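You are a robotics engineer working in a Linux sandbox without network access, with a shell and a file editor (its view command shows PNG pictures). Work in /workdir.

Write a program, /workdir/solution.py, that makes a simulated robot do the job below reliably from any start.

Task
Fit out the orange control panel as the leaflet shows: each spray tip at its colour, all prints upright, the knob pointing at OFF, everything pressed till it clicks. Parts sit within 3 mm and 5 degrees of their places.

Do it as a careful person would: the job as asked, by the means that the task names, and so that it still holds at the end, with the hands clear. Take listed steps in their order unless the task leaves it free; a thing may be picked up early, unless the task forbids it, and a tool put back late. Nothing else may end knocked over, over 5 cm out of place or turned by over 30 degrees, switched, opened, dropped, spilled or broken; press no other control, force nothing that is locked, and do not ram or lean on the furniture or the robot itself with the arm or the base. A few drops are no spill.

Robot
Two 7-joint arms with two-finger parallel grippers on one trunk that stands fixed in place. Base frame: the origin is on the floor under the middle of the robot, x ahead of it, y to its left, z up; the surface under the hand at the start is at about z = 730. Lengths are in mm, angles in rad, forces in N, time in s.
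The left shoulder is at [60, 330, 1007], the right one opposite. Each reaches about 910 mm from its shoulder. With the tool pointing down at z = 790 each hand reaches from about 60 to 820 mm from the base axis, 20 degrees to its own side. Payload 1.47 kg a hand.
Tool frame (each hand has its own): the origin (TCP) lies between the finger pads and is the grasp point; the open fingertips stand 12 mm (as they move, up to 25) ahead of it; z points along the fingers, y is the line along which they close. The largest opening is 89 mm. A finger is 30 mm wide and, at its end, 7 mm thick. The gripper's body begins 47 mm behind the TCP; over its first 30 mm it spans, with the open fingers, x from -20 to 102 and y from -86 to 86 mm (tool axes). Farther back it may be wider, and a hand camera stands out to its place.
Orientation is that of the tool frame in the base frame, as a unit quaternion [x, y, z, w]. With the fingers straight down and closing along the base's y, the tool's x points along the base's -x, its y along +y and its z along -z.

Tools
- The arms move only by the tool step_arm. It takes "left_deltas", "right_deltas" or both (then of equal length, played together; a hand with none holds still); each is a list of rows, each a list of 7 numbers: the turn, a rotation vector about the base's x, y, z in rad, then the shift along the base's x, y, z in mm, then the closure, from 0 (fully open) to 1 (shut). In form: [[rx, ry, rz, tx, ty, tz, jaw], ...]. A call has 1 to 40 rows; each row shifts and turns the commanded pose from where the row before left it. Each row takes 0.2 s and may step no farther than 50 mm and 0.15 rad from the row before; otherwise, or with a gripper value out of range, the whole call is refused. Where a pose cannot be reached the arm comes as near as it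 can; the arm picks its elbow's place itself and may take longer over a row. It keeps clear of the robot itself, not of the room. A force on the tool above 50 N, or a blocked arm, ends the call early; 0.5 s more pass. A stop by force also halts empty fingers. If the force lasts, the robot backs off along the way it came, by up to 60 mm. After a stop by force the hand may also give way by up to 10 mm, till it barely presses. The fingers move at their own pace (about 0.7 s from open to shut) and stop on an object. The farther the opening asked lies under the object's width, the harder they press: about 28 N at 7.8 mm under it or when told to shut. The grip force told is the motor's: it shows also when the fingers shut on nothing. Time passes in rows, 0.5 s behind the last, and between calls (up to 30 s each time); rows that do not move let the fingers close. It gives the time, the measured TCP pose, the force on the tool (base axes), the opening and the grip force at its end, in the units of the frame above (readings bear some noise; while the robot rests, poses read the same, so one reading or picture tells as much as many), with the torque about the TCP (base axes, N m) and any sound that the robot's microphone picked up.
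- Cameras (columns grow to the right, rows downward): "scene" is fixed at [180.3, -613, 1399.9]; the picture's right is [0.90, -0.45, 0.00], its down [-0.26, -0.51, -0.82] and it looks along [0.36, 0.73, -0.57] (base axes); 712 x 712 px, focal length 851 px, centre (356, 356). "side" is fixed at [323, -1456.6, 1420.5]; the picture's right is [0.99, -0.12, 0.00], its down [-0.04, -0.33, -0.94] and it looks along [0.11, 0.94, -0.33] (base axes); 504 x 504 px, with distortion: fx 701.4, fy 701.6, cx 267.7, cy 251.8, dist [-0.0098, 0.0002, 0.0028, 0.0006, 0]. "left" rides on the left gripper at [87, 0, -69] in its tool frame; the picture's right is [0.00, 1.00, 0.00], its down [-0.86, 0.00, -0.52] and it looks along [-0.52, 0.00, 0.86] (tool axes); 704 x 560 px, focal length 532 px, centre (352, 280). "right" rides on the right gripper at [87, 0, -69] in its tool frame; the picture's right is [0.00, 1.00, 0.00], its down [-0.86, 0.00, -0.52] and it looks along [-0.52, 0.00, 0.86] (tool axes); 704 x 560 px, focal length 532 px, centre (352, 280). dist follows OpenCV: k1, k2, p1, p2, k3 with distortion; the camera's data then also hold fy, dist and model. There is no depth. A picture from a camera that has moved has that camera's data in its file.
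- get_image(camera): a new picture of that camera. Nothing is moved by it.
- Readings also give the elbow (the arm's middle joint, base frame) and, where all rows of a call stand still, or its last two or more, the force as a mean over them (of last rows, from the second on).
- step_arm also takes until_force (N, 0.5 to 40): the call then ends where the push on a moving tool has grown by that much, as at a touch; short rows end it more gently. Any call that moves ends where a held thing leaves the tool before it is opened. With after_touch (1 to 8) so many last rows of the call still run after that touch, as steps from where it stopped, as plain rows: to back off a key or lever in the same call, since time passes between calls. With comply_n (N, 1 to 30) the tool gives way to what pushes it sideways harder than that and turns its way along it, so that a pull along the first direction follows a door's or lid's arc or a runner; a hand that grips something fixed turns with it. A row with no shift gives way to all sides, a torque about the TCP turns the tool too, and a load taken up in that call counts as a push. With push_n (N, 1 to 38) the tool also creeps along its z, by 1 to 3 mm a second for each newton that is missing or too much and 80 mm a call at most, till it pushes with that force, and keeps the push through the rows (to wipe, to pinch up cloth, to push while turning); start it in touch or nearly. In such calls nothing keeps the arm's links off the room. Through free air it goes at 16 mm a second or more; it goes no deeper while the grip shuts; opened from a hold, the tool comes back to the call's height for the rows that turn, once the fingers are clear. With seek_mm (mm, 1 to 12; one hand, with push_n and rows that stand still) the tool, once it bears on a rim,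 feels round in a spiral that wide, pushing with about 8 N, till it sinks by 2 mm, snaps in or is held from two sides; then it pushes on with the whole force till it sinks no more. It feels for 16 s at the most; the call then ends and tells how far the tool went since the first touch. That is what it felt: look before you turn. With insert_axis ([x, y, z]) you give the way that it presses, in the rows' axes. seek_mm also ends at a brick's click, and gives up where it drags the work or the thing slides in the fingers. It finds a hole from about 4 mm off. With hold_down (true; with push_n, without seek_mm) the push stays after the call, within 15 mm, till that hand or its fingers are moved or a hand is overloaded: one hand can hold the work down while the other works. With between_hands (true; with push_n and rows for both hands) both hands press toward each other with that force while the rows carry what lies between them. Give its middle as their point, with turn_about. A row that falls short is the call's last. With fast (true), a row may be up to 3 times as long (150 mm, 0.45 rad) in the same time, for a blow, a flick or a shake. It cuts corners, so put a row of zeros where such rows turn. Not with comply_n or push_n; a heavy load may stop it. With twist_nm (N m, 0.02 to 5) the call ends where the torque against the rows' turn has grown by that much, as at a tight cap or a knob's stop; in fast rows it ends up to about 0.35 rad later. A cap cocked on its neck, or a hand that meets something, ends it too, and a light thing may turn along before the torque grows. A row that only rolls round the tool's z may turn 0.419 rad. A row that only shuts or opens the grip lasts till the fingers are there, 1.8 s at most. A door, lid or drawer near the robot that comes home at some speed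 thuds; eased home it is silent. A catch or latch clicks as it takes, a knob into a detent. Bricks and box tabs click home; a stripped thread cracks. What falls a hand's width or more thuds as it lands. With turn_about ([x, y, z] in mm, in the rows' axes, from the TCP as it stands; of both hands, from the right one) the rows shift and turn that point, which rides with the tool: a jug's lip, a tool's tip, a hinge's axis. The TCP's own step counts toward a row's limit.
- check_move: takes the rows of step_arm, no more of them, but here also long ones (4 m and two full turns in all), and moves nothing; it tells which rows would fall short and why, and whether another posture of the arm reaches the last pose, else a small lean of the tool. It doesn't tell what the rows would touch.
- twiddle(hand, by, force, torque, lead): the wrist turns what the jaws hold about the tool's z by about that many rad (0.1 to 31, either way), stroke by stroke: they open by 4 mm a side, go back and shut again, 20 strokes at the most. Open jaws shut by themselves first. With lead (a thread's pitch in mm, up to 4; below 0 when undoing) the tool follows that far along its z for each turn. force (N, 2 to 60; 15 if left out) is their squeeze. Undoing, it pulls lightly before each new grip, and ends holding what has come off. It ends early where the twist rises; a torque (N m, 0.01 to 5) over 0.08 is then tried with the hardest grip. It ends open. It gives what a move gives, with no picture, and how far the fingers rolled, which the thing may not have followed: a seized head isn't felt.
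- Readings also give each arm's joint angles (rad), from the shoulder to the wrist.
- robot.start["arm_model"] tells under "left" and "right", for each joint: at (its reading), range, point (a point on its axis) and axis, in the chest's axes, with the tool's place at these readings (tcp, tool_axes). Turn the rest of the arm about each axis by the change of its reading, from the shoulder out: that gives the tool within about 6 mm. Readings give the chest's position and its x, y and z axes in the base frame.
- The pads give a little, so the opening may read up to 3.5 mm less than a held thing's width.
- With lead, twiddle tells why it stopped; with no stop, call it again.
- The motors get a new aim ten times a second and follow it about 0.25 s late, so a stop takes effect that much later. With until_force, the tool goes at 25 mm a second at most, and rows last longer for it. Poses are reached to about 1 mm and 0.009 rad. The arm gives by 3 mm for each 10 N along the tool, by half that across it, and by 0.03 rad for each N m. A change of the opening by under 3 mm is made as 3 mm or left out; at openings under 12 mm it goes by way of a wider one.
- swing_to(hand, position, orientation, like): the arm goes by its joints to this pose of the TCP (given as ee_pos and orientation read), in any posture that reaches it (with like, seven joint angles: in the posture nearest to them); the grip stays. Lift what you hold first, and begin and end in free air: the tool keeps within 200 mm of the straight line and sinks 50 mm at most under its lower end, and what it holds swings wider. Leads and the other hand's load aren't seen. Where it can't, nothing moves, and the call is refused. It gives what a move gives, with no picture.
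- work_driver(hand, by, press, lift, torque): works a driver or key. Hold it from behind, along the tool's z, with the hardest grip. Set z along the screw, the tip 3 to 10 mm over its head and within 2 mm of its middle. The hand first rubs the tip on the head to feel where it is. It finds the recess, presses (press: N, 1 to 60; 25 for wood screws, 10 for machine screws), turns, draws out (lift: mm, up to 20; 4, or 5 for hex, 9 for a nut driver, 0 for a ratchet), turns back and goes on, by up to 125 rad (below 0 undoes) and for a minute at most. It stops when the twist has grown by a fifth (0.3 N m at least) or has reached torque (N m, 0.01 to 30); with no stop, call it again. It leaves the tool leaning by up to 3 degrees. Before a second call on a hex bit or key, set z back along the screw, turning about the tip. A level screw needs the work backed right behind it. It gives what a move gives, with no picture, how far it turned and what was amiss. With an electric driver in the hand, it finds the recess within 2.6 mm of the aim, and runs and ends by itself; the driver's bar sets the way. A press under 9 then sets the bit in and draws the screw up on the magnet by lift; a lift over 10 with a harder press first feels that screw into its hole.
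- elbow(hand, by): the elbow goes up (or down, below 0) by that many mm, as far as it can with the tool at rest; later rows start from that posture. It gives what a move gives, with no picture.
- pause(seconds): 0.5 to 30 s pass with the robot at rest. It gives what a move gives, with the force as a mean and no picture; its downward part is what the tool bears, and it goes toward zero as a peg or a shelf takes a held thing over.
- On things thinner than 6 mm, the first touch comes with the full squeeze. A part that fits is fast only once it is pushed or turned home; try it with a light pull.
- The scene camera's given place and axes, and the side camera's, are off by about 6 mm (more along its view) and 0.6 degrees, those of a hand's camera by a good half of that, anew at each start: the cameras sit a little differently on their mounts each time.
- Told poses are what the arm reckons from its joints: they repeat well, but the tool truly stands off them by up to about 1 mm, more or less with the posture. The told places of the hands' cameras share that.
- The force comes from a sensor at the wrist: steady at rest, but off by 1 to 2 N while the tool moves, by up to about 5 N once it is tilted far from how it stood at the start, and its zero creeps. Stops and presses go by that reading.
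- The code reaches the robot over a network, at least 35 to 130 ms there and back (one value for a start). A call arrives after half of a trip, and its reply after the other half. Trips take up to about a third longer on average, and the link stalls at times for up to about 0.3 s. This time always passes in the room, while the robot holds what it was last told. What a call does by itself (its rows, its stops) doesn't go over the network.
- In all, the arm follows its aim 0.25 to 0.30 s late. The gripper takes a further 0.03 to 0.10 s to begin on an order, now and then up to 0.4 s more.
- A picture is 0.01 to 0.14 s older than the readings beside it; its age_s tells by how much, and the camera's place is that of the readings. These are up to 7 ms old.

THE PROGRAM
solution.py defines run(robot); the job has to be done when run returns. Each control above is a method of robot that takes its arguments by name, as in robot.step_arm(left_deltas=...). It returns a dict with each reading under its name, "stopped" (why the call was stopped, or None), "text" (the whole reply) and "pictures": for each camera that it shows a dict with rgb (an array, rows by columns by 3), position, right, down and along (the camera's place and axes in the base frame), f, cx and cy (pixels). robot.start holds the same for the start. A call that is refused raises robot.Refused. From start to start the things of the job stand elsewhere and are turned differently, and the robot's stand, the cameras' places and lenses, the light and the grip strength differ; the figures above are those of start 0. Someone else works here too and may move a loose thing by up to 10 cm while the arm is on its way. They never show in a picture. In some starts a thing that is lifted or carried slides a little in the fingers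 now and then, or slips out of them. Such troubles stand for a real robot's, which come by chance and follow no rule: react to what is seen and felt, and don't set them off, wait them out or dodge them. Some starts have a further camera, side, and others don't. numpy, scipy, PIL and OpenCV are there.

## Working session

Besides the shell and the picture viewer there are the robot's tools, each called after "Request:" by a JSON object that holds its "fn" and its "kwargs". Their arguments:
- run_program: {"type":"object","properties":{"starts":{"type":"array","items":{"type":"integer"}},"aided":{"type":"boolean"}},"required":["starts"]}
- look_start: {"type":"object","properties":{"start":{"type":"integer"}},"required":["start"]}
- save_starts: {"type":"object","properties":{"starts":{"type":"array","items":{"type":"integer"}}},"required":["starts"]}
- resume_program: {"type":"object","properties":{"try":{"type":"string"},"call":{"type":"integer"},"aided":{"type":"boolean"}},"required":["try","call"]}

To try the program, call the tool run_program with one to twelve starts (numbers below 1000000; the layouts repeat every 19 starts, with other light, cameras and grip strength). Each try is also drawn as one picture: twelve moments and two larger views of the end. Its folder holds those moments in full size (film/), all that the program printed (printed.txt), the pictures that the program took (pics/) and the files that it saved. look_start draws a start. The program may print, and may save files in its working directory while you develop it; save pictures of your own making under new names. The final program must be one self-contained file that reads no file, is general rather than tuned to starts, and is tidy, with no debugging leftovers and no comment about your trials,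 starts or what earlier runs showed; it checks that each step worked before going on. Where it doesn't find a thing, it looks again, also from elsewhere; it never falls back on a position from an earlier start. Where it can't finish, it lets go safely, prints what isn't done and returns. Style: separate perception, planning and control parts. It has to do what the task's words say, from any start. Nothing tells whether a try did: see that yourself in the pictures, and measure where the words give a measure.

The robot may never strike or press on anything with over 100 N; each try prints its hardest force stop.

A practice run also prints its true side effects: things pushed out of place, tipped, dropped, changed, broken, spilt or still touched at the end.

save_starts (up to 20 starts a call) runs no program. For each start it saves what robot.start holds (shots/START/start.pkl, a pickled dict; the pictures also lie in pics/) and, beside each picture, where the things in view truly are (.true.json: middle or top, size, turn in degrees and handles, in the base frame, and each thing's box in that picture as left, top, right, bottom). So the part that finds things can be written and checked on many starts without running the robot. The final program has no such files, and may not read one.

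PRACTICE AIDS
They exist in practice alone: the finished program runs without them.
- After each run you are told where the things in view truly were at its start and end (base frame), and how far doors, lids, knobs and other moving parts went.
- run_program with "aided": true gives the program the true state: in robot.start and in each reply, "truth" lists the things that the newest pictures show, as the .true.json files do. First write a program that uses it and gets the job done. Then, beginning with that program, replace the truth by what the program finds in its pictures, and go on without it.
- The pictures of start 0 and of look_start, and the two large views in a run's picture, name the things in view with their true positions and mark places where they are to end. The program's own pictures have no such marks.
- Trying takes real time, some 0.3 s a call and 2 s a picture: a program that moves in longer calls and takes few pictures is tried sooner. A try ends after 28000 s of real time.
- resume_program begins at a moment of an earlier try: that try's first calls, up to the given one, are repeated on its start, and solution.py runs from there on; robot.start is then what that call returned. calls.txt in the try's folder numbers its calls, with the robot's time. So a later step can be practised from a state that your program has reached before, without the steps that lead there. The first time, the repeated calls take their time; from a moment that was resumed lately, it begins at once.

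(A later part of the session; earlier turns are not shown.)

```bash
cd /workdir; cat src/10_geometry.py src/20_things.py
```

```text
"""Fit out the orange control panel in the leaflet's order.

Sections: geometry, the things of the job, perception, planning, control, the job.
Lengths are in mm, angles in rad, forces in N. Poses are 4 x 4 matrices.
"""
import copy
import itertools
from collections import Counter
from dataclasses import dataclass, field, replace
from functools import cache, cached_property

import cv2
import numpy as np
from scipy import ndimage
from scipy.optimize import least_squares, linear_sum_assignment
from scipy.spatial.transform import Rotation

# =============================================================================
# Geometry
# =============================================================================

UP = np.array([0.0, 0.0, 1.0])


def unit(v):
    v = np.asarray(v, float)
    return v / np.maximum(np.linalg.norm(v, axis=-1, keepdims=True), 1e-9)


def wrap(angle):
    return (angle + np.pi) % (2 * np.pi) - np.pi


def frame(rotation=np.eye(3), position=(0, 0, 0)):
    pose = np.eye(4)
    pose[:3, :3] = rotation
    pose[:3, 3] = position
    return pose


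def shift(x=0.0, y=0.0, z=0.0):
    return frame(position=(x, y, z))


def turn(x=0.0, y=0.0, z=0.0):
    return frame(Rotation.from_rotvec([x, y, z]).as_matrix())


def inverse(pose):
    return frame(pose[:3, :3].T, -pose[:3, :3].T @ pose[:3, 3])


def carry(pose, points):
    """Points of a frame, expressed in the frame's parent."""
    return np.asarray(points, float) @ pose[:3, :3].T + pose[:3, 3]


def moved(pose, step):
    """The pose, shifted along its parent's axes."""
    return frame(pose[:3, :3], pose[:3, 3] + step)


def turn_between(start, end):
    """Rotation vector, in the parent's axes, from one pose to another."""
    return Rotation.from_matrix(end[:3, :3] @ start[:3, :3].T).as_rotvec()


def swing_onto(a, b):
    """The least rotation that takes direction a to direction b."""
    a, b = unit(a), unit(b)
    axis = np.cross(a, b)
    return Rotation.from_rotvec(unit(axis) * np.arctan2(np.linalg.norm(axis), a @ b)).as_matrix()


def heading(pose, axis=0):
    return float(np.arctan2(pose[1, axis], pose[0, axis]))


def gap_xy(a, b):
    return float(np.linalg.norm(a[:2, 3] - b[:2, 3]))


TOOL_DOWN = turn(y=np.pi)
TABLE_Z = 730.0
CAMERA_MOUNT = frame(np.array([[0, 1, 0], [-0.8557, 0, -0.5175], [-0.5175, 0, 0.8557]]).T, (87, 0, -69))
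FULL_OPENING = 88.8


def fingertip_reach(opening):
    """How far the fingertips stand ahead of the TCP; the linkage swings them forward as it shuts."""
    return float(np.sqrt(55.0 ** 2 - (opening / 2 - 8.6) ** 2) - 30.2)


# =============================================================================
# The things of the job
# =============================================================================

COLOURS = ("table", "black", "white", "steel", "red", "yellow", "green", "blue", "orange", "wood", "display", "any")


def circle(x, y, radius):
    angles = np.linspace(0, 2 * np.pi, 72, endpoint=False)
    return np.stack([x + radius * np.cos(angles), y + radius * np.sin(angles)], 1)


def oblong(x, y, width, height):
    return np.array([(-1, -1), (1, -1), (1, 1), (-1, 1)]) * (width / 2, height / 2) + (x, y)


def along_polygon(corners, spacing):
    """Evenly spaced points on a closed polygon, with its direction at each."""
    sides = np.roll(corners, -1, 0) - corners
    ends = np.cumsum(np.linalg.norm(sides, axis=1))
    count = max(8, round(ends[-1] / spacing))
    places = (np.arange(count) + 0.5) * ends[-1] / count
    side = np.searchsorted(ends, places)
    directions = unit(sides[side])
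    return corners[side] + sides[side] - directions * (ends[side] - places)[:, None], directions


@dataclass
class Tier:
    """A slice of a thing between two heights: a cylinder or tube of one width, or a box of two.

    Its top edge may have a chamfer, its bottom edge a lead-in and its bore a countersink.
    """
    low: float
    high: float
    width: tuple
    colour: str
    bore: float = 0.0
    chamfer: float = 0.0
    lead: float = 0.0
    countersink: float = 0.0
    is_dome: bool = False

    @property
    def is_round(self):
        return len(self.width) == 1

    def outline(self, inset=0.0):
        width = np.subtract(self.width, 2 * inset)
        return circle(0, 0, width[0] / 2) if self.is_round else oblong(0, 0, *width)

    def rims(self):
        """Its level edges, each as (corners, height). A dome has none."""
        rims = {(self.lead, self.low), (0, self.low + self.lead), (0, self.high - self.chamfer), (self.chamfer, self.high)}
        if self.bore:
            wall = (self.width[0] - self.bore) / 2
            rims |= {(wall, self.low), (wall, self.high - self.countersink), (wall - self.countersink, self.high)}
        return [(self.outline(inset), z) for inset, z in sorted(rims) if not self.is_dome]

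    def first_hit(self, eye, rays):
        """How far along each ray from the eye the tier is met; inf where it is missed."""
        def slab(axis, low, high):
            ends = (np.array([[low], [high]]) - eye[axis]) / (rays[:, axis] + 1e-12)
            return ends.min(0), ends.max(0)

        def tube(radius):
            a, b = (rays[:, :2] ** 2).sum(1) + 1e-12, rays[:, :2] @ eye[:2]
            square = b * b - a * (eye[:2] @ eye[:2] - radius ** 2)
            root = np.where(square > 0, np.sqrt(np.abs(square)), -np.inf)
            return (-b - root) / a, (-b + root) / a

        spans = [slab(2, self.low, self.high)]
        spans += [tube(self.width[0] / 2)] if self.is_round else [slab(i, -w / 2, w / 2) for i, w in enumerate(self.width)]
        enter, leave = np.max([s[0] for s in spans], 0), np.min([s[1] for s in spans], 0)
        if self.bore:
            into, out = tube(self.bore / 2)
            enter = np.where((enter > into) & (enter < out), out, enter)
        return np.where((enter < leave) & (enter > 0), enter, np.inf)


class Shape:
    """Tiers stacked along z, with coloured patches on the last one's top. A print reads along x, upright along y."""

    def __init__(self, tiers, patches=(), spacing=1.2, relief=0.0):
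        self.tiers, self.spacing, self.face = list(tiers), spacing, tiers[-1].high + relief
        self.low, self.high = min(t.low for t in tiers), max(t.high for t in tiers)
        self.middle = (self.low + self.high) / 2
        self.head = max(tiers, key=lambda tier: tier.width[0])
        self.radius = float(np.linalg.norm(self.head.width) / 2)
        self.paint = np.full((round(8 * self.radius) + 1,) * 2, COLOURS.index(tiers[-1].colour), np.uint8)
        for colour, corners in patches:
            cv2.fillPoly(self.paint, [np.int32(np.round((corners + self.radius) * 4))], COLOURS.index(colour))
        loops = [rim for tier in tiers for rim in tier.rims()]
        loops += [(corners, self.face) for _, corners in patches]
        lines = [(*along_polygon(corners, spacing), z) for corners, z in loops]
        points = np.vstack([np.c_[xy, np.full(len(xy), z)] for xy, _, z in lines])
        tangents = np.vstack([np.c_[direction, np.zeros(len(direction))] for _, direction, _ in lines])
        _, first, count = np.unique(points.round(2), axis=0, return_index=True, return_counts=True)
        self.rim_points, self.rim_tangents = points[first[count == 1]], tangents[first[count == 1]]

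    def cast(self, eye, rays):
        """For rays in the shape's frame: the distance to it, and the colour met (-1 for none)."""
        hits = np.array([tier.first_hit(eye, rays) for tier in self.tiers])
        distance = hits.min(0)
        met = np.isfinite(distance)
        colours = np.where(met, np.array([COLOURS.index(tier.colour) for tier in self.tiers])[hits.argmin(0)], -1)
        points = eye + rays * np.where(met, distance, 0)[:, None]
        on_top = met & (np.abs(points[:, 2] - self.tiers[-1].high) < 1e-4) & (hits.argmin(0) == len(hits) - 1)
        column, row = np.round((points[on_top, :2] + self.radius) * 4).astype(int).T
        colours[on_top] = self.paint[row, column]
        return distance, colours

    def edges(self, eye):
        """The edges that show from the eye, as (points, tangents) in the shape's frame."""
        points, tangents = [self.rim_points], [self.rim_tangents]
        for tier in (tier for tier in self.tiers if not tier.is_dome):
            if tier.is_round:
                radius = tier.width[0] / 2
                spread_angle = np.arccos(min(1.0, radius / max(np.hypot(*eye[:2]), 1e-6)))
                angles = np.arctan2(eye[1], eye[0]) + np.array([-1, 1]) * spread_angle
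                feet = radius * np.c_[np.cos(angles), np.sin(angles)]
            else:
                feet = tier.outline()
            heights = np.arange(tier.low + self.spacing, tier.high - self.spacing / 2, self.spacing)
            points.append(np.array([(*foot, z) for foot in feet for z in heights]).reshape(-1, 3))
            tangents.append(np.tile(UP, (len(points[-1]), 1)))
        points, tangents = np.vstack(points), np.vstack(tangents)
        rays = unit(points - eye)
        shown = self.cast(eye, rays)[0] > np.linalg.norm(points - eye, axis=1) - 1.0 - 1.5 * self.head.chamfer
        shown &= np.abs((rays * tangents).sum(1)) < 0.95
        return points[shown], tangents[shown]


class Squashed:
    """A soft shape, narrowed along its y by a factor."""

    def __init__(self, shape, factor):
        self.shape, self.scale = shape, np.array([1, factor, 1])

    def edges(self, eye):
        points, tangents = self.shape.edges(eye / self.scale)
        return points * self.scale, unit(tangents * self.scale)


class Assembly:
    """Shapes that are fixed to one another, each with its pose in the common frame."""

    def __init__(self, pieces):
        self.pieces = pieces

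    def edges(self, eye):
        edges = [(pose, *shape.edges(carry(inverse(pose), eye))) for shape, pose in self.pieces]
        points = np.vstack([carry(pose, points) for pose, points, _ in edges])
        tangents = np.vstack([tangents @ pose[:3, :3].T for pose, _, tangents in edges])
        shown = np.ones(len(points), bool)
        for shape, pose in self.pieces:
            distance = shape.cast(carry(inverse(pose), eye), unit(points - eye) @ pose[:3, :3])[0]
            shown &= distance > np.linalg.norm(points - eye, axis=1) - 1.0
        return points[shown], tangents[shown]


PANEL_HEIGHT = 34.0
TIP_HOLES = [(u, 40.0) for u in (-104.0, -52.0, 0.0, 52.0, 104.0)]
LABELS = [(u * 1.004, 62.2) for u, _ in TIP_HOLES]
SEATS = {"gauge": (-102.0, -34.0), "meter": (-36.0, -34.0), "indicator": (16.0, -34.0),
         "rocker": (58.0, -34.0), "knob": (110.0, -34.0)}
HOLES = [circle(*hole, 9.25) for hole in TIP_HOLES] + [
    circle(*SEATS["gauge"], 21.3), oblong(*SEATS["meter"], 40.5, 20.5),
    circle(*SEATS["indicator"], 8.3), oblong(*SEATS["rocker"], 18.5, 26.5)]
PANEL = Shape([Tier(-PANEL_HEIGHT, 0, (290, 144), "orange")],
              [("any", hole) for hole in HOLES] + [("any", oblong(*label, 33.6, 8.6)) for label in LABELS], spacing=2)
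SHAFT = Shape([Tier(0, 12, (6,), "steel")])
RACK_HOLES = [(u, 0.0) for u in (-88.0, -44.0, 0.0, 44.0, 88.0)]
RACK_HEIGHT, RACK_DEPTH = 16.0, 12.0
RACK = Shape([Tier(-RACK_HEIGHT, -12, (236, 34), "wood"), Tier(-12, 0, (212, 34), "wood")],
             [("any", circle(*hole, 7)) for hole in RACK_HOLES], spacing=2)
TIP_COLOURS = ("red", "yellow", "green", "white", "black")

LEAFLET_WIDTH, LEAFLET_HEIGHT, LEAFLET_LEAN = 420.0, 275.0, 0.52


@dataclass(eq=False)
class Kind:
    """A kind of part. Its origin lies on its axis, at the shoulder that comes to rest on the panel.

    `cue` is a patch of colour that gives it away: (colour, height on its axis, radius).
    `marks` tell which way up its print is: each a list of polygons, lighter than their ground unless `ink` is -1.
    """
    name: str
    shape: Shape
    cue: tuple
    lies: bool = False
    is_soft: bool = False
    marks: tuple = ()
    ink: int = 1

    @property
    def has_print(self):
        return bool(self.marks)

    @property
    def entry(self):
        """How far the part slides into its hole, or onto its shaft."""
        return -self.shape.low or SHAFT.high

    @property
    def well_in(self):
        """The height over its seat from which the part slides on by itself, as far as its catch."""
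        return 0.4 * self.entry

    @property
    def standing(self):
        return shift(z=-self.shape.low)

    @property
    def inverted(self):
        return shift(z=self.shape.high) @ turn(y=np.pi)

    @property
    def lying(self):
        """The ways to lie on a side."""
        widths = self.shape.head.width
        return [shift(z=widths[k % len(widths)] / 2) @ turn(y=np.pi / 2) @ turn(z=k * np.pi / 2)
                for k in range(1 if self.shape.head.is_round else 4)]

    @property
    def usual_rests(self):
        return self.lying if self.lies else [self.standing]

    @property
    def all_rests(self):
        return [self.standing, self.inverted, *self.lying]


def strokes(width, *lines):
    """Thin oblongs along lines, each a list of points."""
    oblongs = []
    for start, end in (np.array(pair, float) for line in lines for pair in itertools.pairwise(line)):
        aside = unit(end - start)[::-1] * (width / 2, -width / 2)
        oblongs.append(np.array([start - aside, start + aside, end + aside, end - aside]))
    return oblongs


def letter_o(x, y, radius):
    return [*circle(x, y, radius)[::6], (x + radius, y)]


def letter_f(x, y):
    return [(x, y - 2.1), (x, y + 2), (x + 2.4, y + 2)], [(x, y), (x + 2.2, y)]


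def dial():
    """The gauge's hub, its needle, which rests at the first tick, and its ticks."""
    ways = [np.array([np.cos(angle), np.sin(angle)]) for angle in np.radians(np.linspace(225, -45, 21))]
    ticks = [[(19.3 if k % 5 else 17.5) * way, 21.0 * way] for k, way in enumerate(ways)]
    return [HUB, *strokes(0.9, [0 * ways[0], 17 * ways[0]]), *strokes(0.45, *ticks)]


HUB = circle(0, 0, 2.15)
DISPLAY = oblong(0, 2.5, 36.3, 11.6)
POINTER = np.array([(-3.9, 0), (3.9, 0), (0, 15.2)])
WORD_ON = strokes(0.7, letter_o(-2.7, 5.8, 2.2), [(1.2, 3.3), (1.2, 8.3), (4.8, 3.3), (4.8, 8.3)])
WORD_OFF = strokes(0.7, letter_o(-3.7, -6.9, 1.9), *letter_f(-0.3, -6.9), *letter_f(3.4, -6.9))

GROMMET = Kind("grommet",
               Shape([Tier(-7, 0, (18,), "black", 12.3, lead=0.8),
                      Tier(0, 8, (26,), "black", 12.3, chamfer=1, countersink=1.2)]),
               ("black", 4, 13), is_soft=True)
GAUGE = Kind("gauge",
             Shape([Tier(-15.5, 0, (41.4,), "black"), Tier(0, 11.5, (50,), "steel", 45, chamfer=0.9),
                    Tier(0, 9.3, (45,), "white")], [("any", HUB)], relief=0.5),
             ("white", 10, 23), marks=(dial(),), ink=-1)
METER = Kind("meter",
             Shape([Tier(-16.2, 0, (39.6, 20.2), "black", lead=1.2), Tier(0, 8.8, (45.8, 26.2), "black", chamfer=0.8)],
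                   [("display", DISPLAY)]),
             ("display", 9, 13), marks=([DISPLAY],))
ROCKER = Kind("rocker",
              Shape([Tier(-16.5, 0, (18.2, 25.6), "black", lead=1), Tier(0, 7.8, (23.7, 31.7), "black", chamfer=0.6),
                     Tier(7.8, 10.5, (16.3, 24), "red")]),
              ("red", 10, 11), marks=(WORD_ON, WORD_OFF))
INDICATOR = Kind("indicator",
                 Shape([Tier(-11.8, 0, (15.8,), "black", lead=0.4), Tier(0, 9.1, (22,), "steel", chamfer=1),
                        Tier(9.1, 11.4, (16.4,), "blue"), Tier(11.4, 14.7, (9,), "blue", is_dome=True)]),
                 ("blue", 10, 6), lies=True)
KNOB = Kind("knob", Shape([Tier(0, 18.3, (31.4,), "black", chamfer=1)], [("white", POINTER)], relief=0.6),
            ("black", 12, 16), marks=([POINTER],))
TIP_STEM = [Tier(-17, -12.4, (11.8,), "steel"), Tier(-12.4, -9.1, (9.4,), "steel"), Tier(-9.1, 0, (11.8,), "steel")]
TIPS = {colour: Kind(f"{colour} tip",
                     Shape([*TIP_STEM, Tier(0, 15.9, (21.9,), colour, 14.6, chamfer=1), Tier(0, 10, (14.6,), colour)],
                           [("steel", circle(0, 0, 4.7))], relief=1.8),
                     (colour, 8, 10), lies=True)
        for colour in TIP_COLOURS}
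KINDS = [GROMMET, METER, GAUGE, ROCKER, INDICATOR, KNOB, *TIPS.values()]
```

```bash
cd /workdir; cat src/30_views.py src/32_calib.py src/33_mosaic.py src/34_search.py
```

```text
# =============================================================================
# Perception
# =============================================================================


def sample(image, pixels):
    """Interpolated values of an image at an array of pixel positions."""
    grid = np.float32(pixels).reshape(len(pixels), -1, 2) - 0.5
    values = cv2.remap(image, grid[..., 0], grid[..., 1], cv2.INTER_LINEAR, borderMode=cv2.BORDER_REPLICATE)
    return values.reshape(pixels.shape[:-1] + image.shape[2:])


def soft_step(value, width):
    return 0.5 + 0.5 * np.tanh(value / width)


def tones_of(rgb):
    """Lightness and two colour differences, all on a log scale."""
    red, green, blue = np.moveaxis(np.log(rgb + 8), -1, 0)
    return np.stack([(red + green + blue) / 3, red - green, green - blue], -1)


@dataclass
class Camera:
    """What has been learnt about a hand camera: its place on the hand, and the tint that it gives the grey table."""
    mount: np.ndarray = field(default_factory=CAMERA_MOUNT.copy)
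    tint: np.ndarray = field(default_factory=lambda: np.zeros(3, np.float32))


class View:
    """One picture of a hand camera, with the pose that it was taken from."""

    HUES = {"red": (6, 17, 0.55), "orange": (39, 14, 0.7), "wood": (57, 14, 0.3), "yellow": (80, 14, 0.6),
            "green": (138, 25, 0.35), "blue": (-116, 25, 0.3), "display": (111, 25, 0.09)}

    def __init__(self, picture, tool, opening, camera):
        self.tool, self.opening, self.camera = tool, opening, camera
        self.focal, self.centre = picture["f"], np.array([picture["cx"], picture["cy"]])
        self.rgb = cv2.GaussianBlur(np.float32(picture["rgb"]), (0, 0), 0.7)
        self.size = np.array(self.rgb.shape[1::-1])
        self.free = self.beside_fingers(opening)

    @property
    def pose(self):
        return self.tool @ self.camera.mount

    def pixels_of(self, local):
        return self.centre + self.focal * local[..., :2] / np.maximum(local[..., 2:], 1.0)

    def project(self, points):
        return self.pixels_of(carry(inverse(self.pose), points))

    def rays(self, pixels):
        return unit(np.c_[(pixels - self.centre) / self.focal, np.ones(len(pixels))]) @ self.pose[:3, :3].T

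    def beside_fingers(self, opening):
        free = np.ones(self.rgb.shape[:2], np.uint8)
        half, tip = opening / 2, fingertip_reach(opening)
        for side in (1, -1):
            for ys, zs in (((half - 1, half + 8), (tip - 40, tip + 1)), ((half, half + 15), (tip - 40, tip - 12)),
                           ((half, half + 35), (tip - 70, tip - 34))):
                corners = np.array(list(itertools.product((-17, 17), np.multiply(ys, side), zs)))
                outline = cv2.convexHull(np.int32(self.pixels_of(carry(inverse(self.camera.mount), corners))))
                cv2.fillConvexPoly(free, outline, 0)
        return free > 0

    def without(self, things, margin=3):
        """The same view with some things, each a (shape, pose), blanked out."""
        covered = np.zeros(self.free.shape, np.uint8)
        for shape, pose in things:
            points = carry(pose, shape.rim_points)
            if carry(inverse(self.pose), points)[:, 2].min() > 20:
                cv2.fillConvexPoly(covered, cv2.convexHull(np.int32(self.project(points))), 1)
        view = copy.copy(self)
        view.free = self.free & (cv2.dilate(covered, np.ones((2 * margin + 1,) * 2, np.uint8)) == 0)
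        return view

    @cached_property
    def tones(self):
        return tones_of(self.rgb) - self.camera.tint

    @cached_property
    def lightness(self):
        """Lightness against that of the table round about, which takes out soft shadows."""
        small = self.tones[5::10, 5::10]
        grey = self.free[5::10, 5::10] & (np.hypot(small[..., 1], small[..., 2]) < 0.07)
        grey |= not grey.any()
        nearest = ndimage.distance_transform_edt(~grey, return_distances=False, return_indices=True)
        span = int(np.clip(11 * self.focal / (self.pose[2, 3] - TABLE_Z), 13, 41)) | 1
        table = ndimage.median_filter(small[..., 0][tuple(nearest)], span, mode="reflect")
        return self.tones[..., 0] - cv2.resize(cv2.GaussianBlur(table, (0, 0), 1.5), tuple(self.size))

    @cached_property
    def colours(self):
        """How well each pixel goes with each of the COLOURS, from 0 to 255."""
        first, second = self.tones[..., 1], self.tones[..., 2]
        hue, strength = np.arctan2(second, first), np.hypot(first, second)
        maps = {name: np.exp(-(wrap(hue - np.radians(mid)) / np.radians(width)) ** 4) * soft_step(strength - least, least / 3)
                for name, (mid, width, least) in self.HUES.items()}
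        maps["display"] *= soft_step(0.4 - strength, 0.1)
        maps["steel"] = soft_step(0.35 - strength, 0.15)
        maps["black"] = soft_step(-0.42 - self.lightness, 0.22) * soft_step(0.45 - strength, 0.2)
        maps["white"] = soft_step(self.lightness - 0.22, 0.2) * soft_step(0.24 - strength, 0.08)
        maps["table"] = soft_step(0.11 - strength, 0.04) * (1 - maps["black"]) * (1 - maps["white"])
        maps["any"] = 1 - np.maximum(maps["orange"], maps["wood"])
        return np.uint8(255 * np.array([maps[name] for name in COLOURS]))

    @cached_property
    def grain(self):
        """Edge strength (0 to 1) times the cosine and sine of twice the edge's direction."""
        scale = 8 * (self.rgb.mean(2, keepdims=True) + 25)
        across, down = (cv2.Sobel(self.rgb, cv2.CV_32F, *order) / scale for order in ((1, 0), (0, 1)))
        xx, yy, xy = (cv2.GaussianBlur(part.sum(2), (0, 0), 0.8) for part in (across ** 2, down ** 2, across * down))
        return np.dstack([xx - yy, 2 * xy]) / (xx + yy + 0.06 ** 2)[..., None]

    def shows(self, pixels, border=3):
        inside = ((pixels > border) & (pixels < self.size - border)).all(-1)
        column, row = np.moveaxis(np.clip(pixels, 0, self.size - 1).astype(int), -1, 0)
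        return inside & self.free[row, column]

    def edges_of(self, shape, pose):
        """A shape's edges in this picture: (points in its frame, pixels, normals in the picture)."""
        points, tangents = shape.edges(carry(inverse(pose), self.pose[:3, 3]))
        pixels = self.project(carry(pose, points))
        ahead = unit(self.project(carry(pose, points + 0.1 * tangents)) - pixels)
        shown = self.shows(pixels)
        return points[shown], pixels[shown], ahead[shown, ::-1] * (1, -1)

    def nearest_edges(self, pixels, normals, reach):
        """How far along each normal the picture's edge lies, and how clear it is (0 to 1)."""
        steps = np.arange(-np.ceil(reach) - 1.5, np.ceil(reach) + 1.6, 0.5)
        line = pixels[:, None] + steps[:, None] * normals[:, None]
        sideways = normals[:, None, ::-1] * (1, -1)
        profile = sum(sample(self.rgb, line + k * sideways) for k in (-1, 0, 1)) / 3
        slope = np.linalg.norm(profile[:, 4:] - profile[:, :-4], axis=2) / 2
        slope /= profile.mean((1, 2))[:, None] + 25
        before, here, after = slope[:, :-2], slope[:, 1:-1], slope[:, 2:]
        places = steps[3:-3]
        merit = np.sqrt(here) * ((here >= before) & (here > after)) * np.exp(-0.7 * (places / reach) ** 2)
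        best = np.arange(len(pixels)), merit.argmax(1)
        bend = np.minimum(before[best] - 2 * here[best] + after[best], -1e-9)
        offsets = places[best[1]] + np.clip(0.25 * (before[best] - after[best]) / bend, -0.25, 0.25)
        clear = here[best] ** 2 / (here[best] ** 2 + 0.06 ** 2)
        return offsets, clear * (merit[best] > 0) * self.shows(pixels + offsets[:, None] * normals)


def nudged(pose, twist):
    """The pose, shifted and turned about its own origin along its parent's axes."""
    return frame(Rotation.from_rotvec(twist[3:]).as_matrix() @ pose[:3, :3], pose[:3, 3] + twist[:3])


def twist_between(start, end):
    return np.r_[end[:3, 3] - start[:3, 3], turn_between(start, end)]


@dataclass
class Fit:
    """A fitted pose, the share of its edges that the pictures bear out, and how firmly they fix it."""
    pose: np.ndarray
    support: float
    count: int
    information: np.ndarray


def edge_equations(shape, pose, view, reach):
    """Per edge point: its shift in the picture for a twist of the shape, the shift wanted, and a weight."""
    points, pixels, normals = view.edges_of(shape, pose)
    if not len(points):
        return np.zeros((0, 8))
    offsets, clear = view.nearest_edges(pixels, normals, reach)
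    world = carry(pose, points)
    local = carry(inverse(view.pose), world)
    slopes = np.c_[normals, -(normals * local[:, :2]).sum(1) / local[:, 2]] * view.focal / local[:, 2:]
    slopes = slopes @ view.pose[:3, :3].T
    return np.c_[slopes, np.cross(world - pose[:3, 3], slopes), offsets, clear]


def fit_edges(shape, pose, views, freedom, reaches=(4, 3, 2, 1.5), axes=np.eye(3)):
    """The pose near the given one that lays the shape's edges on those in the views.

    `freedom` holds how far the shifts along the three axes and the turns about them may plausibly be off.
    """
    both = np.kron(np.eye(2), axes)
    guess, prior = pose, both @ np.diag(1 / np.square(freedom)) @ both.T
    for reach in reaches:
        table = np.vstack([edge_equations(shape, pose, view, reach) for view in views])
        slopes, offsets, clear = table[:, :6], table[:, 6], table[:, 7]
        twist = np.zeros(6)
        for scale in np.geomspace(reach, max(0.5, reach / 5), 5):
            misses = offsets - slopes @ twist
            weights = clear / (1 + (misses / scale) ** 2) ** 2
            information = slopes.T @ (slopes * weights[:, None])
            twist = np.linalg.solve(information + prior,
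                                    slopes.T @ (weights * offsets) + prior @ twist_between(pose, guess))
        pose = nudged(pose, twist)
    support = (clear * np.exp(-0.5 * misses ** 2)).sum() / max(len(clear), 1)
    return Fit(pose, float(support), len(clear), information)


def calibrate_mount(sightings, panel):
    """The camera's true place on its hand, from fits of the panel in views with different turns.

    A sighting is (view, fit). Returns the mount and the panel's pose.
    """
    spreads = np.array([2.5, 2.5, 6, 0.007, 0.007, 0.007, 5, 5, 0.6, 1e-4, 1e-4, 0.03])
    level = frame(turn(z=heading(panel))[:3, :3], (*panel[:2, 3], TABLE_Z + PANEL_HEIGHT))
    seen = []
    for view, fit in sightings:
        lever = np.eye(6)
        lever[:3, 3:] = np.cross(np.eye(3), fit.pose[:3, 3] - view.tool[:3, 3]).T
        scatter = np.linalg.inv(fit.information / 2 + 1e-6 * np.eye(6))
        scatter += lever @ np.diag([0.3 ** 2] * 3 + [0.001 ** 2] * 3) @ lever.T
        seen.append((view.tool, inverse(view.pose) @ fit.pose, np.linalg.cholesky(np.linalg.inv(scatter)).T))

    def unpack(x):
        return CAMERA_MOUNT @ nudged(np.eye(4), (x * spreads)[:6]), nudged(level, (x * spreads)[6:])

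    def misses(x):
        mount, pose = unpack(x)
        return np.concatenate([x] + [weight @ twist_between(pose, tool @ mount @ local) for tool, local, weight in seen])

    return unpack(least_squares(misses, np.zeros(12), loss="soft_l1", f_scale=2.0).x)


def learn_tint(camera, views):
    """Most of what the views show of the bench is bare grey table."""
    points = MAP_POINTS[::3, ::3].reshape(-1, 3)
    points = points[(points[:, 0] < 720) & (points[:, 1] < 450)]
    tones = []
    for view in views:
        pixels = view.project(points)
        tones.append(tones_of(sample(view.rgb, pixels[None])[0, view.shows(pixels)]))
    tints = np.vstack(tones)[:, 1:]
    tint = np.median(tints[np.abs(tints).max(1) < 0.35], 0)
    camera.tint[1:] = np.median(tints[np.linalg.norm(tints - tint, axis=1) < 0.08], 0)


MAP_STEP = 2.0
MAP_X, MAP_Y = np.arange(220, 920, MAP_STEP), np.arange(-440, 680, MAP_STEP)
MAP_POINTS = np.stack(np.meshgrid(MAP_X, MAP_Y, [TABLE_Z], indexing="ij"), -1)[:, :, 0]


def top_view(views, layer, height=0.0):
    """A map of the bench at a height, averaged from each view's layer; steep views count most."""
    points = MAP_POINTS + (0, 0, height)
    total, weights = 0.0, 1e-6
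    for view in views:
        pixels = view.project(points)
        weight = view.shows(pixels) * unit(view.pose[:3, 3] - points)[..., 2] ** 6
        total = total + (sample(np.float32(layer(view)), pixels).T * weight.T).T
        weights = weights + weight
    return (total.T / weights.T).T


def colour_layer(name):
    return lambda view: view.colours[COLOURS.index(name)] / 255


def grid_of(radius, step):
    """Level shifts that fill a circle."""
    marks = np.arange(-np.floor(radius / step), np.floor(radius / step) + 1) * step
    points = np.stack(np.meshgrid(marks, marks, [0.0]), -1).reshape(-1, 3)
    return points[np.linalg.norm(points, axis=1) <= radius + 1e-6]


def picture_moves(view, pose, shifts):
    return (view.project(pose[:3, 3] + shifts) - view.project(pose[:3, 3]))[:, None]


def edge_likeness(shape, pose, view, shifts):
    """For each shift of the pose: how well the picture bears out the shape's edges, from 0 to 1."""
    _, pixels, normals = view.edges_of(shape, pose)
    if len(pixels) < 20:
        return np.zeros(len(shifts))
    few = slice(None, None, len(pixels) // 150 + 1)
    doubled = np.c_[normals[few, 0] ** 2 - normals[few, 1] ** 2, 2 * normals[few].prod(1)]
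    return (sample(view.grain, pixels[few] + picture_moves(view, pose, shifts)) * doubled).sum(-1).clip(0).mean(1)


def colour_likeness(shape, pose, view, shifts):
    """For each shift of the pose: how well the picture shows the shape's colours in it and not round it."""
    pixels, moves = view.project(carry(pose, shape.rim_points)), picture_moves(view, pose, shifts)
    low, high = pixels.min(0), pixels.max(0)
    cells = np.stack(np.meshgrid(*np.linspace(1.15 * low - 0.15 * high, 1.15 * high - 0.15 * low, 26).T), -1)
    local = inverse(pose)
    colours = shape.cast(carry(local, view.pose[:3, 3]), view.rays(cells.reshape(-1, 2)) @ local[:3, :3].T)[1]
    colours, shown = colours.reshape(cells.shape[:2]), view.shows(cells)

    def agreement(colour, where):
        column, row = np.moveaxis(np.clip(cells[where & shown] + moves, 0, view.size - 1).astype(int), -1, 0)
        return view.colours[colour, row, column].mean(1) / 255 if column.size else np.full(len(shifts), 0.5)

    present = [colour for colour in range(len(COLOURS)) if (colours == colour).sum() >= 5]
    inside = np.array([agreement(colour, colours == colour) for colour in present] or [0.0])
    near, nearby = (cv2.dilate(np.uint8(colours >= 0), np.ones((k, k), np.uint8)) > 0 for k in (3, 7))
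    around = 1 - (shape.head.colour != "steel") * agreement(COLOURS.index(shape.head.colour), nearby & ~near)
    return np.exp(np.mean(np.log(inside + 0.03), 0)) * np.sqrt(around)


def likeness(shape, pose, view, shifts, doubt=0.0):
    """Edges and colours together. `doubt` discounts the colours, which mislead in the hand's shadow."""
    colours = colour_likeness(shape, pose, view, shifts)
    return edge_likeness(shape, pose, view, shifts) * (doubt + (1 - doubt) * colours)


def views_on(views, point, radius, most=3):
    """The views that show a ball best: whole, near and from above."""
    def merit(view):
        way = view.pose[:3, 3] - point
        ring = view.project(point) + circle(0, 0, radius * view.focal / np.linalg.norm(way))[::6]
        return view.shows(ring).mean() ** 6 * unit(way)[2] ** 2 / np.linalg.norm(way) * (way @ view.pose[:3, 2] < 0)
    ranked = sorted(views, key=merit, reverse=True)
    return [view for view in ranked[:most] if merit(view) > max(0.3 * merit(ranked[0]), 1e-4)]


@dataclass(eq=False)
class Sighting:
    """A part that has been seen, and how well the pictures bore it out."""
    kind: Kind
    pose: np.ndarray
    score: float

    @property
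    def middle(self):
        return carry(self.pose, (0, 0, self.kind.shape.middle))

    def overlaps(self, other):
        room = (min(self.kind.shape.head.width) + min(other.kind.shape.head.width)) / 2
        return np.linalg.norm(self.middle - other.middle) < 0.75 * room


def best_fit(shape, guesses, views, reach, freedom, doubt=0.0):
    """The best of the guessed poses, each moved by up to `reach`, fitted to the edges: (pose, score)."""
    def scores(pose, shifts):
        return [likeness(shape, pose, view, shifts, doubt) for view in views]

    shifts = grid_of(reach, np.clip(reach / 10, 0.6, 1.5))
    totals = np.array([np.sum(scores(guess, shifts), 0) for guess in guesses])
    fitted = []
    for k in np.argsort(-totals.max(1))[:3]:
        pose = fit_edges(shape, moved(guesses[k], shifts[totals[k].argmax()]), views, freedom, (3, 2, 1.5)).pose
        fitted.append((pose, float(np.max(scores(pose, grid_of(0.7, 0.7)), 1).mean())))
    return max(fitted, key=lambda entry: entry[1])


def best_oblong(share, size, rim, yaws):
    """Where on a map an oblong has most of the share inside it and least in the rim round it: (response, pose)."""
    marks = np.arange(-np.ceil(max(size) / 2 / MAP_STEP) - 15, np.ceil(max(size) / 2 / MAP_STEP) + 16) * MAP_STEP
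    offsets = np.stack(np.meshgrid(marks, marks, [0], indexing="ij"), -1)[:, :, 0]
    best = (-np.inf, np.eye(4))
    for yaw in np.radians(yaws):
        beyond = (np.abs(carry(turn(z=-yaw), offsets)[..., :2]) - np.divide(size, 2)).max(-1)
        inside, outside = soft_step(-beyond, 1.0), np.abs(beyond - 6) < 6
        kernel = inside / inside.sum() - rim * outside / outside.sum()
        response = cv2.filter2D(np.float32(share), -1, np.float32(kernel), borderType=cv2.BORDER_CONSTANT)
        if response.max() > best[0]:
            best = (response.max(), moved(turn(z=yaw), MAP_POINTS[np.unravel_index(response.argmax(), response.shape)]))
    return best


def find_slab(shape, views):
    """A large oblong thing of one colour, such as the panel or the rack: (pose, score)."""
    share = top_view(views, colour_layer(shape.head.colour), -shape.low)
    rough = best_oblong(share, shape.head.width, 0.5, range(0, 180, 2))[1] @ shift(z=-shape.low)
    guesses = [rough @ shift(x=slide) @ turn(z=flip + yaw)
               for flip in (0, np.pi) for yaw in np.radians((-1.5, 0, 1.5)) for slide in (-16, 0, 16)]
    fits = [best_fit(shape, guesses, [view], 10, (5, 5, 0.5, 0.003, 0.003, 0.03))
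            for view in views_on(views, rough[:3, 3], 60)]
    return max(fits, key=lambda entry: entry[1], default=(rough, 0.0))


def find_wall(views):
    """The y of the wall at the left, whose foot is a long straight edge on the table; None if there is none."""
    tones = top_view(views, lambda view: np.dstack([view.lightness, 3 * view.tones[..., 1:]]))
    seen = top_view(views, lambda view: view.free) > 0.5
    steps = np.linalg.norm(tones[:, 4:] - tones[:, :-4], axis=2) * (seen[:, 4:] & seen[:, :-4])
    line = np.median(steps[(MAP_X > 280) & (MAP_X < 680)], 0) * (MAP_Y[2:-2] > 420)
    return MAP_Y[2:-2][np.argmax(line > 0.8 * line.max())] if line.max() > 0.08 else None


def find_leaflets(views):
    """Poses of the middles of the leaflets' feet, where the table gives way to paper; x points behind them."""
    paper = ndimage.uniform_filter1d(top_view(views, colour_layer("white")), 3, axis=0)
    seen = top_view(views, lambda view: view.free) > 0.5
    rise = (np.roll(paper, -2, 0) - np.roll(paper, 2, 0) - 0.3) * seen * ((MAP_X > 600) & (MAP_X < 900))[:, None]
    leaflets = []
    for _ in range(3):
        response, pose = best_oblong(rise, (MAP_STEP, LEAFLET_WIDTH), 0, np.arange(-15, 15.1, 0.5))
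        if response < 0.06:
            break
        leaflets.append(pose)
        rise[np.abs(carry(inverse(pose), MAP_POINTS)[..., 1]) < LEAFLET_WIDTH / 2] = -0.3
    return leaflets


def spots_on(share, radius, allowed, most):
    """The places on a map where a patch of about this radius stands out best."""
    inner, outer = (cv2.GaussianBlur(np.float32(share), (0, 0), factor * radius / MAP_STEP) for factor in (0.55, 1.6))
    response = (inner - outer) * allowed
    peaks = np.argwhere((response == ndimage.maximum_filter(response, 9)) & (response > 0.04))
    return [MAP_POINTS[tuple(peak)] for peak in sorted(peaks, key=lambda peak: -response[tuple(peak)])[:most]]


def guesses_at(kind, rests, spot, height):
    """Poses of the kind, in each rest and heading, that put this height on its axis over the spot."""
    poses = []
    for rest in rests:
        any_turn = abs(rest[2, 2]) > 0.99 and kind.shape.head.is_round and not (kind is KNOB and rest[2, 2] > 0)
        for yaw in [0.0] if any_turn else np.arange(0, 2 * np.pi, np.pi / 12):
            pose = turn(z=yaw) @ rest
            poses.append(moved(pose, spot - carry(pose, (0, 0, height)) * (1, 1, 0)))
    return poses


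ON_TABLE, LEANING = (3, 3, 0.3, 0.01, 0.01, 0.15), (3, 3, 2, 0.15, 0.15, 0.15)


def sight_at(kind, guesses, views, reach, freedom=ON_TABLE, doubt=0.0):
    chosen = views_on(views, carry(guesses[0], (0, 0, kind.shape.middle)), kind.shape.radius + 6)
    return Sighting(kind, *best_fit(kind.shape, guesses, chosen, reach, freedom, doubt)) if chosen else None


def better_of(seen, other):
    """The first sighting, unless the other is clearly better."""
    return other if other and other.score > 1.15 * seen.score else seen


def sight_leaning(seen, views, doubt=0.0):
    """The sighting again, in case the part leans on something."""
    shape = seen.kind.shape
    floor = carry(seen.pose, shape.rim_points)[:, 2].min()
    guesses = [seen.pose]
    for angle, way in itertools.product((0.2, 0.4, 0.6), np.arange(6) * np.pi / 3):
        axis = turn(z=heading(seen.pose, 2) + way)[:3, 1]
        tipped = shift(*seen.middle) @ turn(*angle * axis) @ shift(*-seen.middle) @ seen.pose
        guesses.append(moved(tipped, (floor - carry(tipped, shape.rim_points)[:, 2].min()) * UP))
    leaning = sight_at(seen.kind, guesses, views, 6, LEANING, doubt)
    tips = leaning and np.linalg.norm(leaning.pose[2, :3] - seen.pose[2, :3]) > 0.1
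    return better_of(seen, leaning) if tips else seen


def find_lying(kind, views, allowed):
    """Sightings of the kind in its usual rests, wherever its telltale colour shows on the table."""
    colour, height, radius = kind.cue
    share = top_view(views, colour_layer(colour), carry(kind.usual_rests[0], (0, 0, height))[2])
    return [sight_at(kind, guesses_at(kind, kind.usual_rests, spot, height), views, 6)
            for spot in spots_on(share, radius, allowed, 14 if colour == "black" else 4)]


def find_fallen(kind, views, allowed, ground, level):
    """Sightings of the kind in any rest, wherever something hides a ground of this colour and level."""
    share = top_view(views, lambda view: 1 - colour_layer(ground)(view), level + 10) * allowed
    sightings = []
    for spot in spots_on(share, kind.shape.radius, allowed, 8):
        rough = sight_at(kind, guesses_at(kind, kind.all_rests, spot + level * UP, kind.shape.middle), views, 12)
        sightings.append(rough and sight_leaning(rough, views))
    return sightings
```

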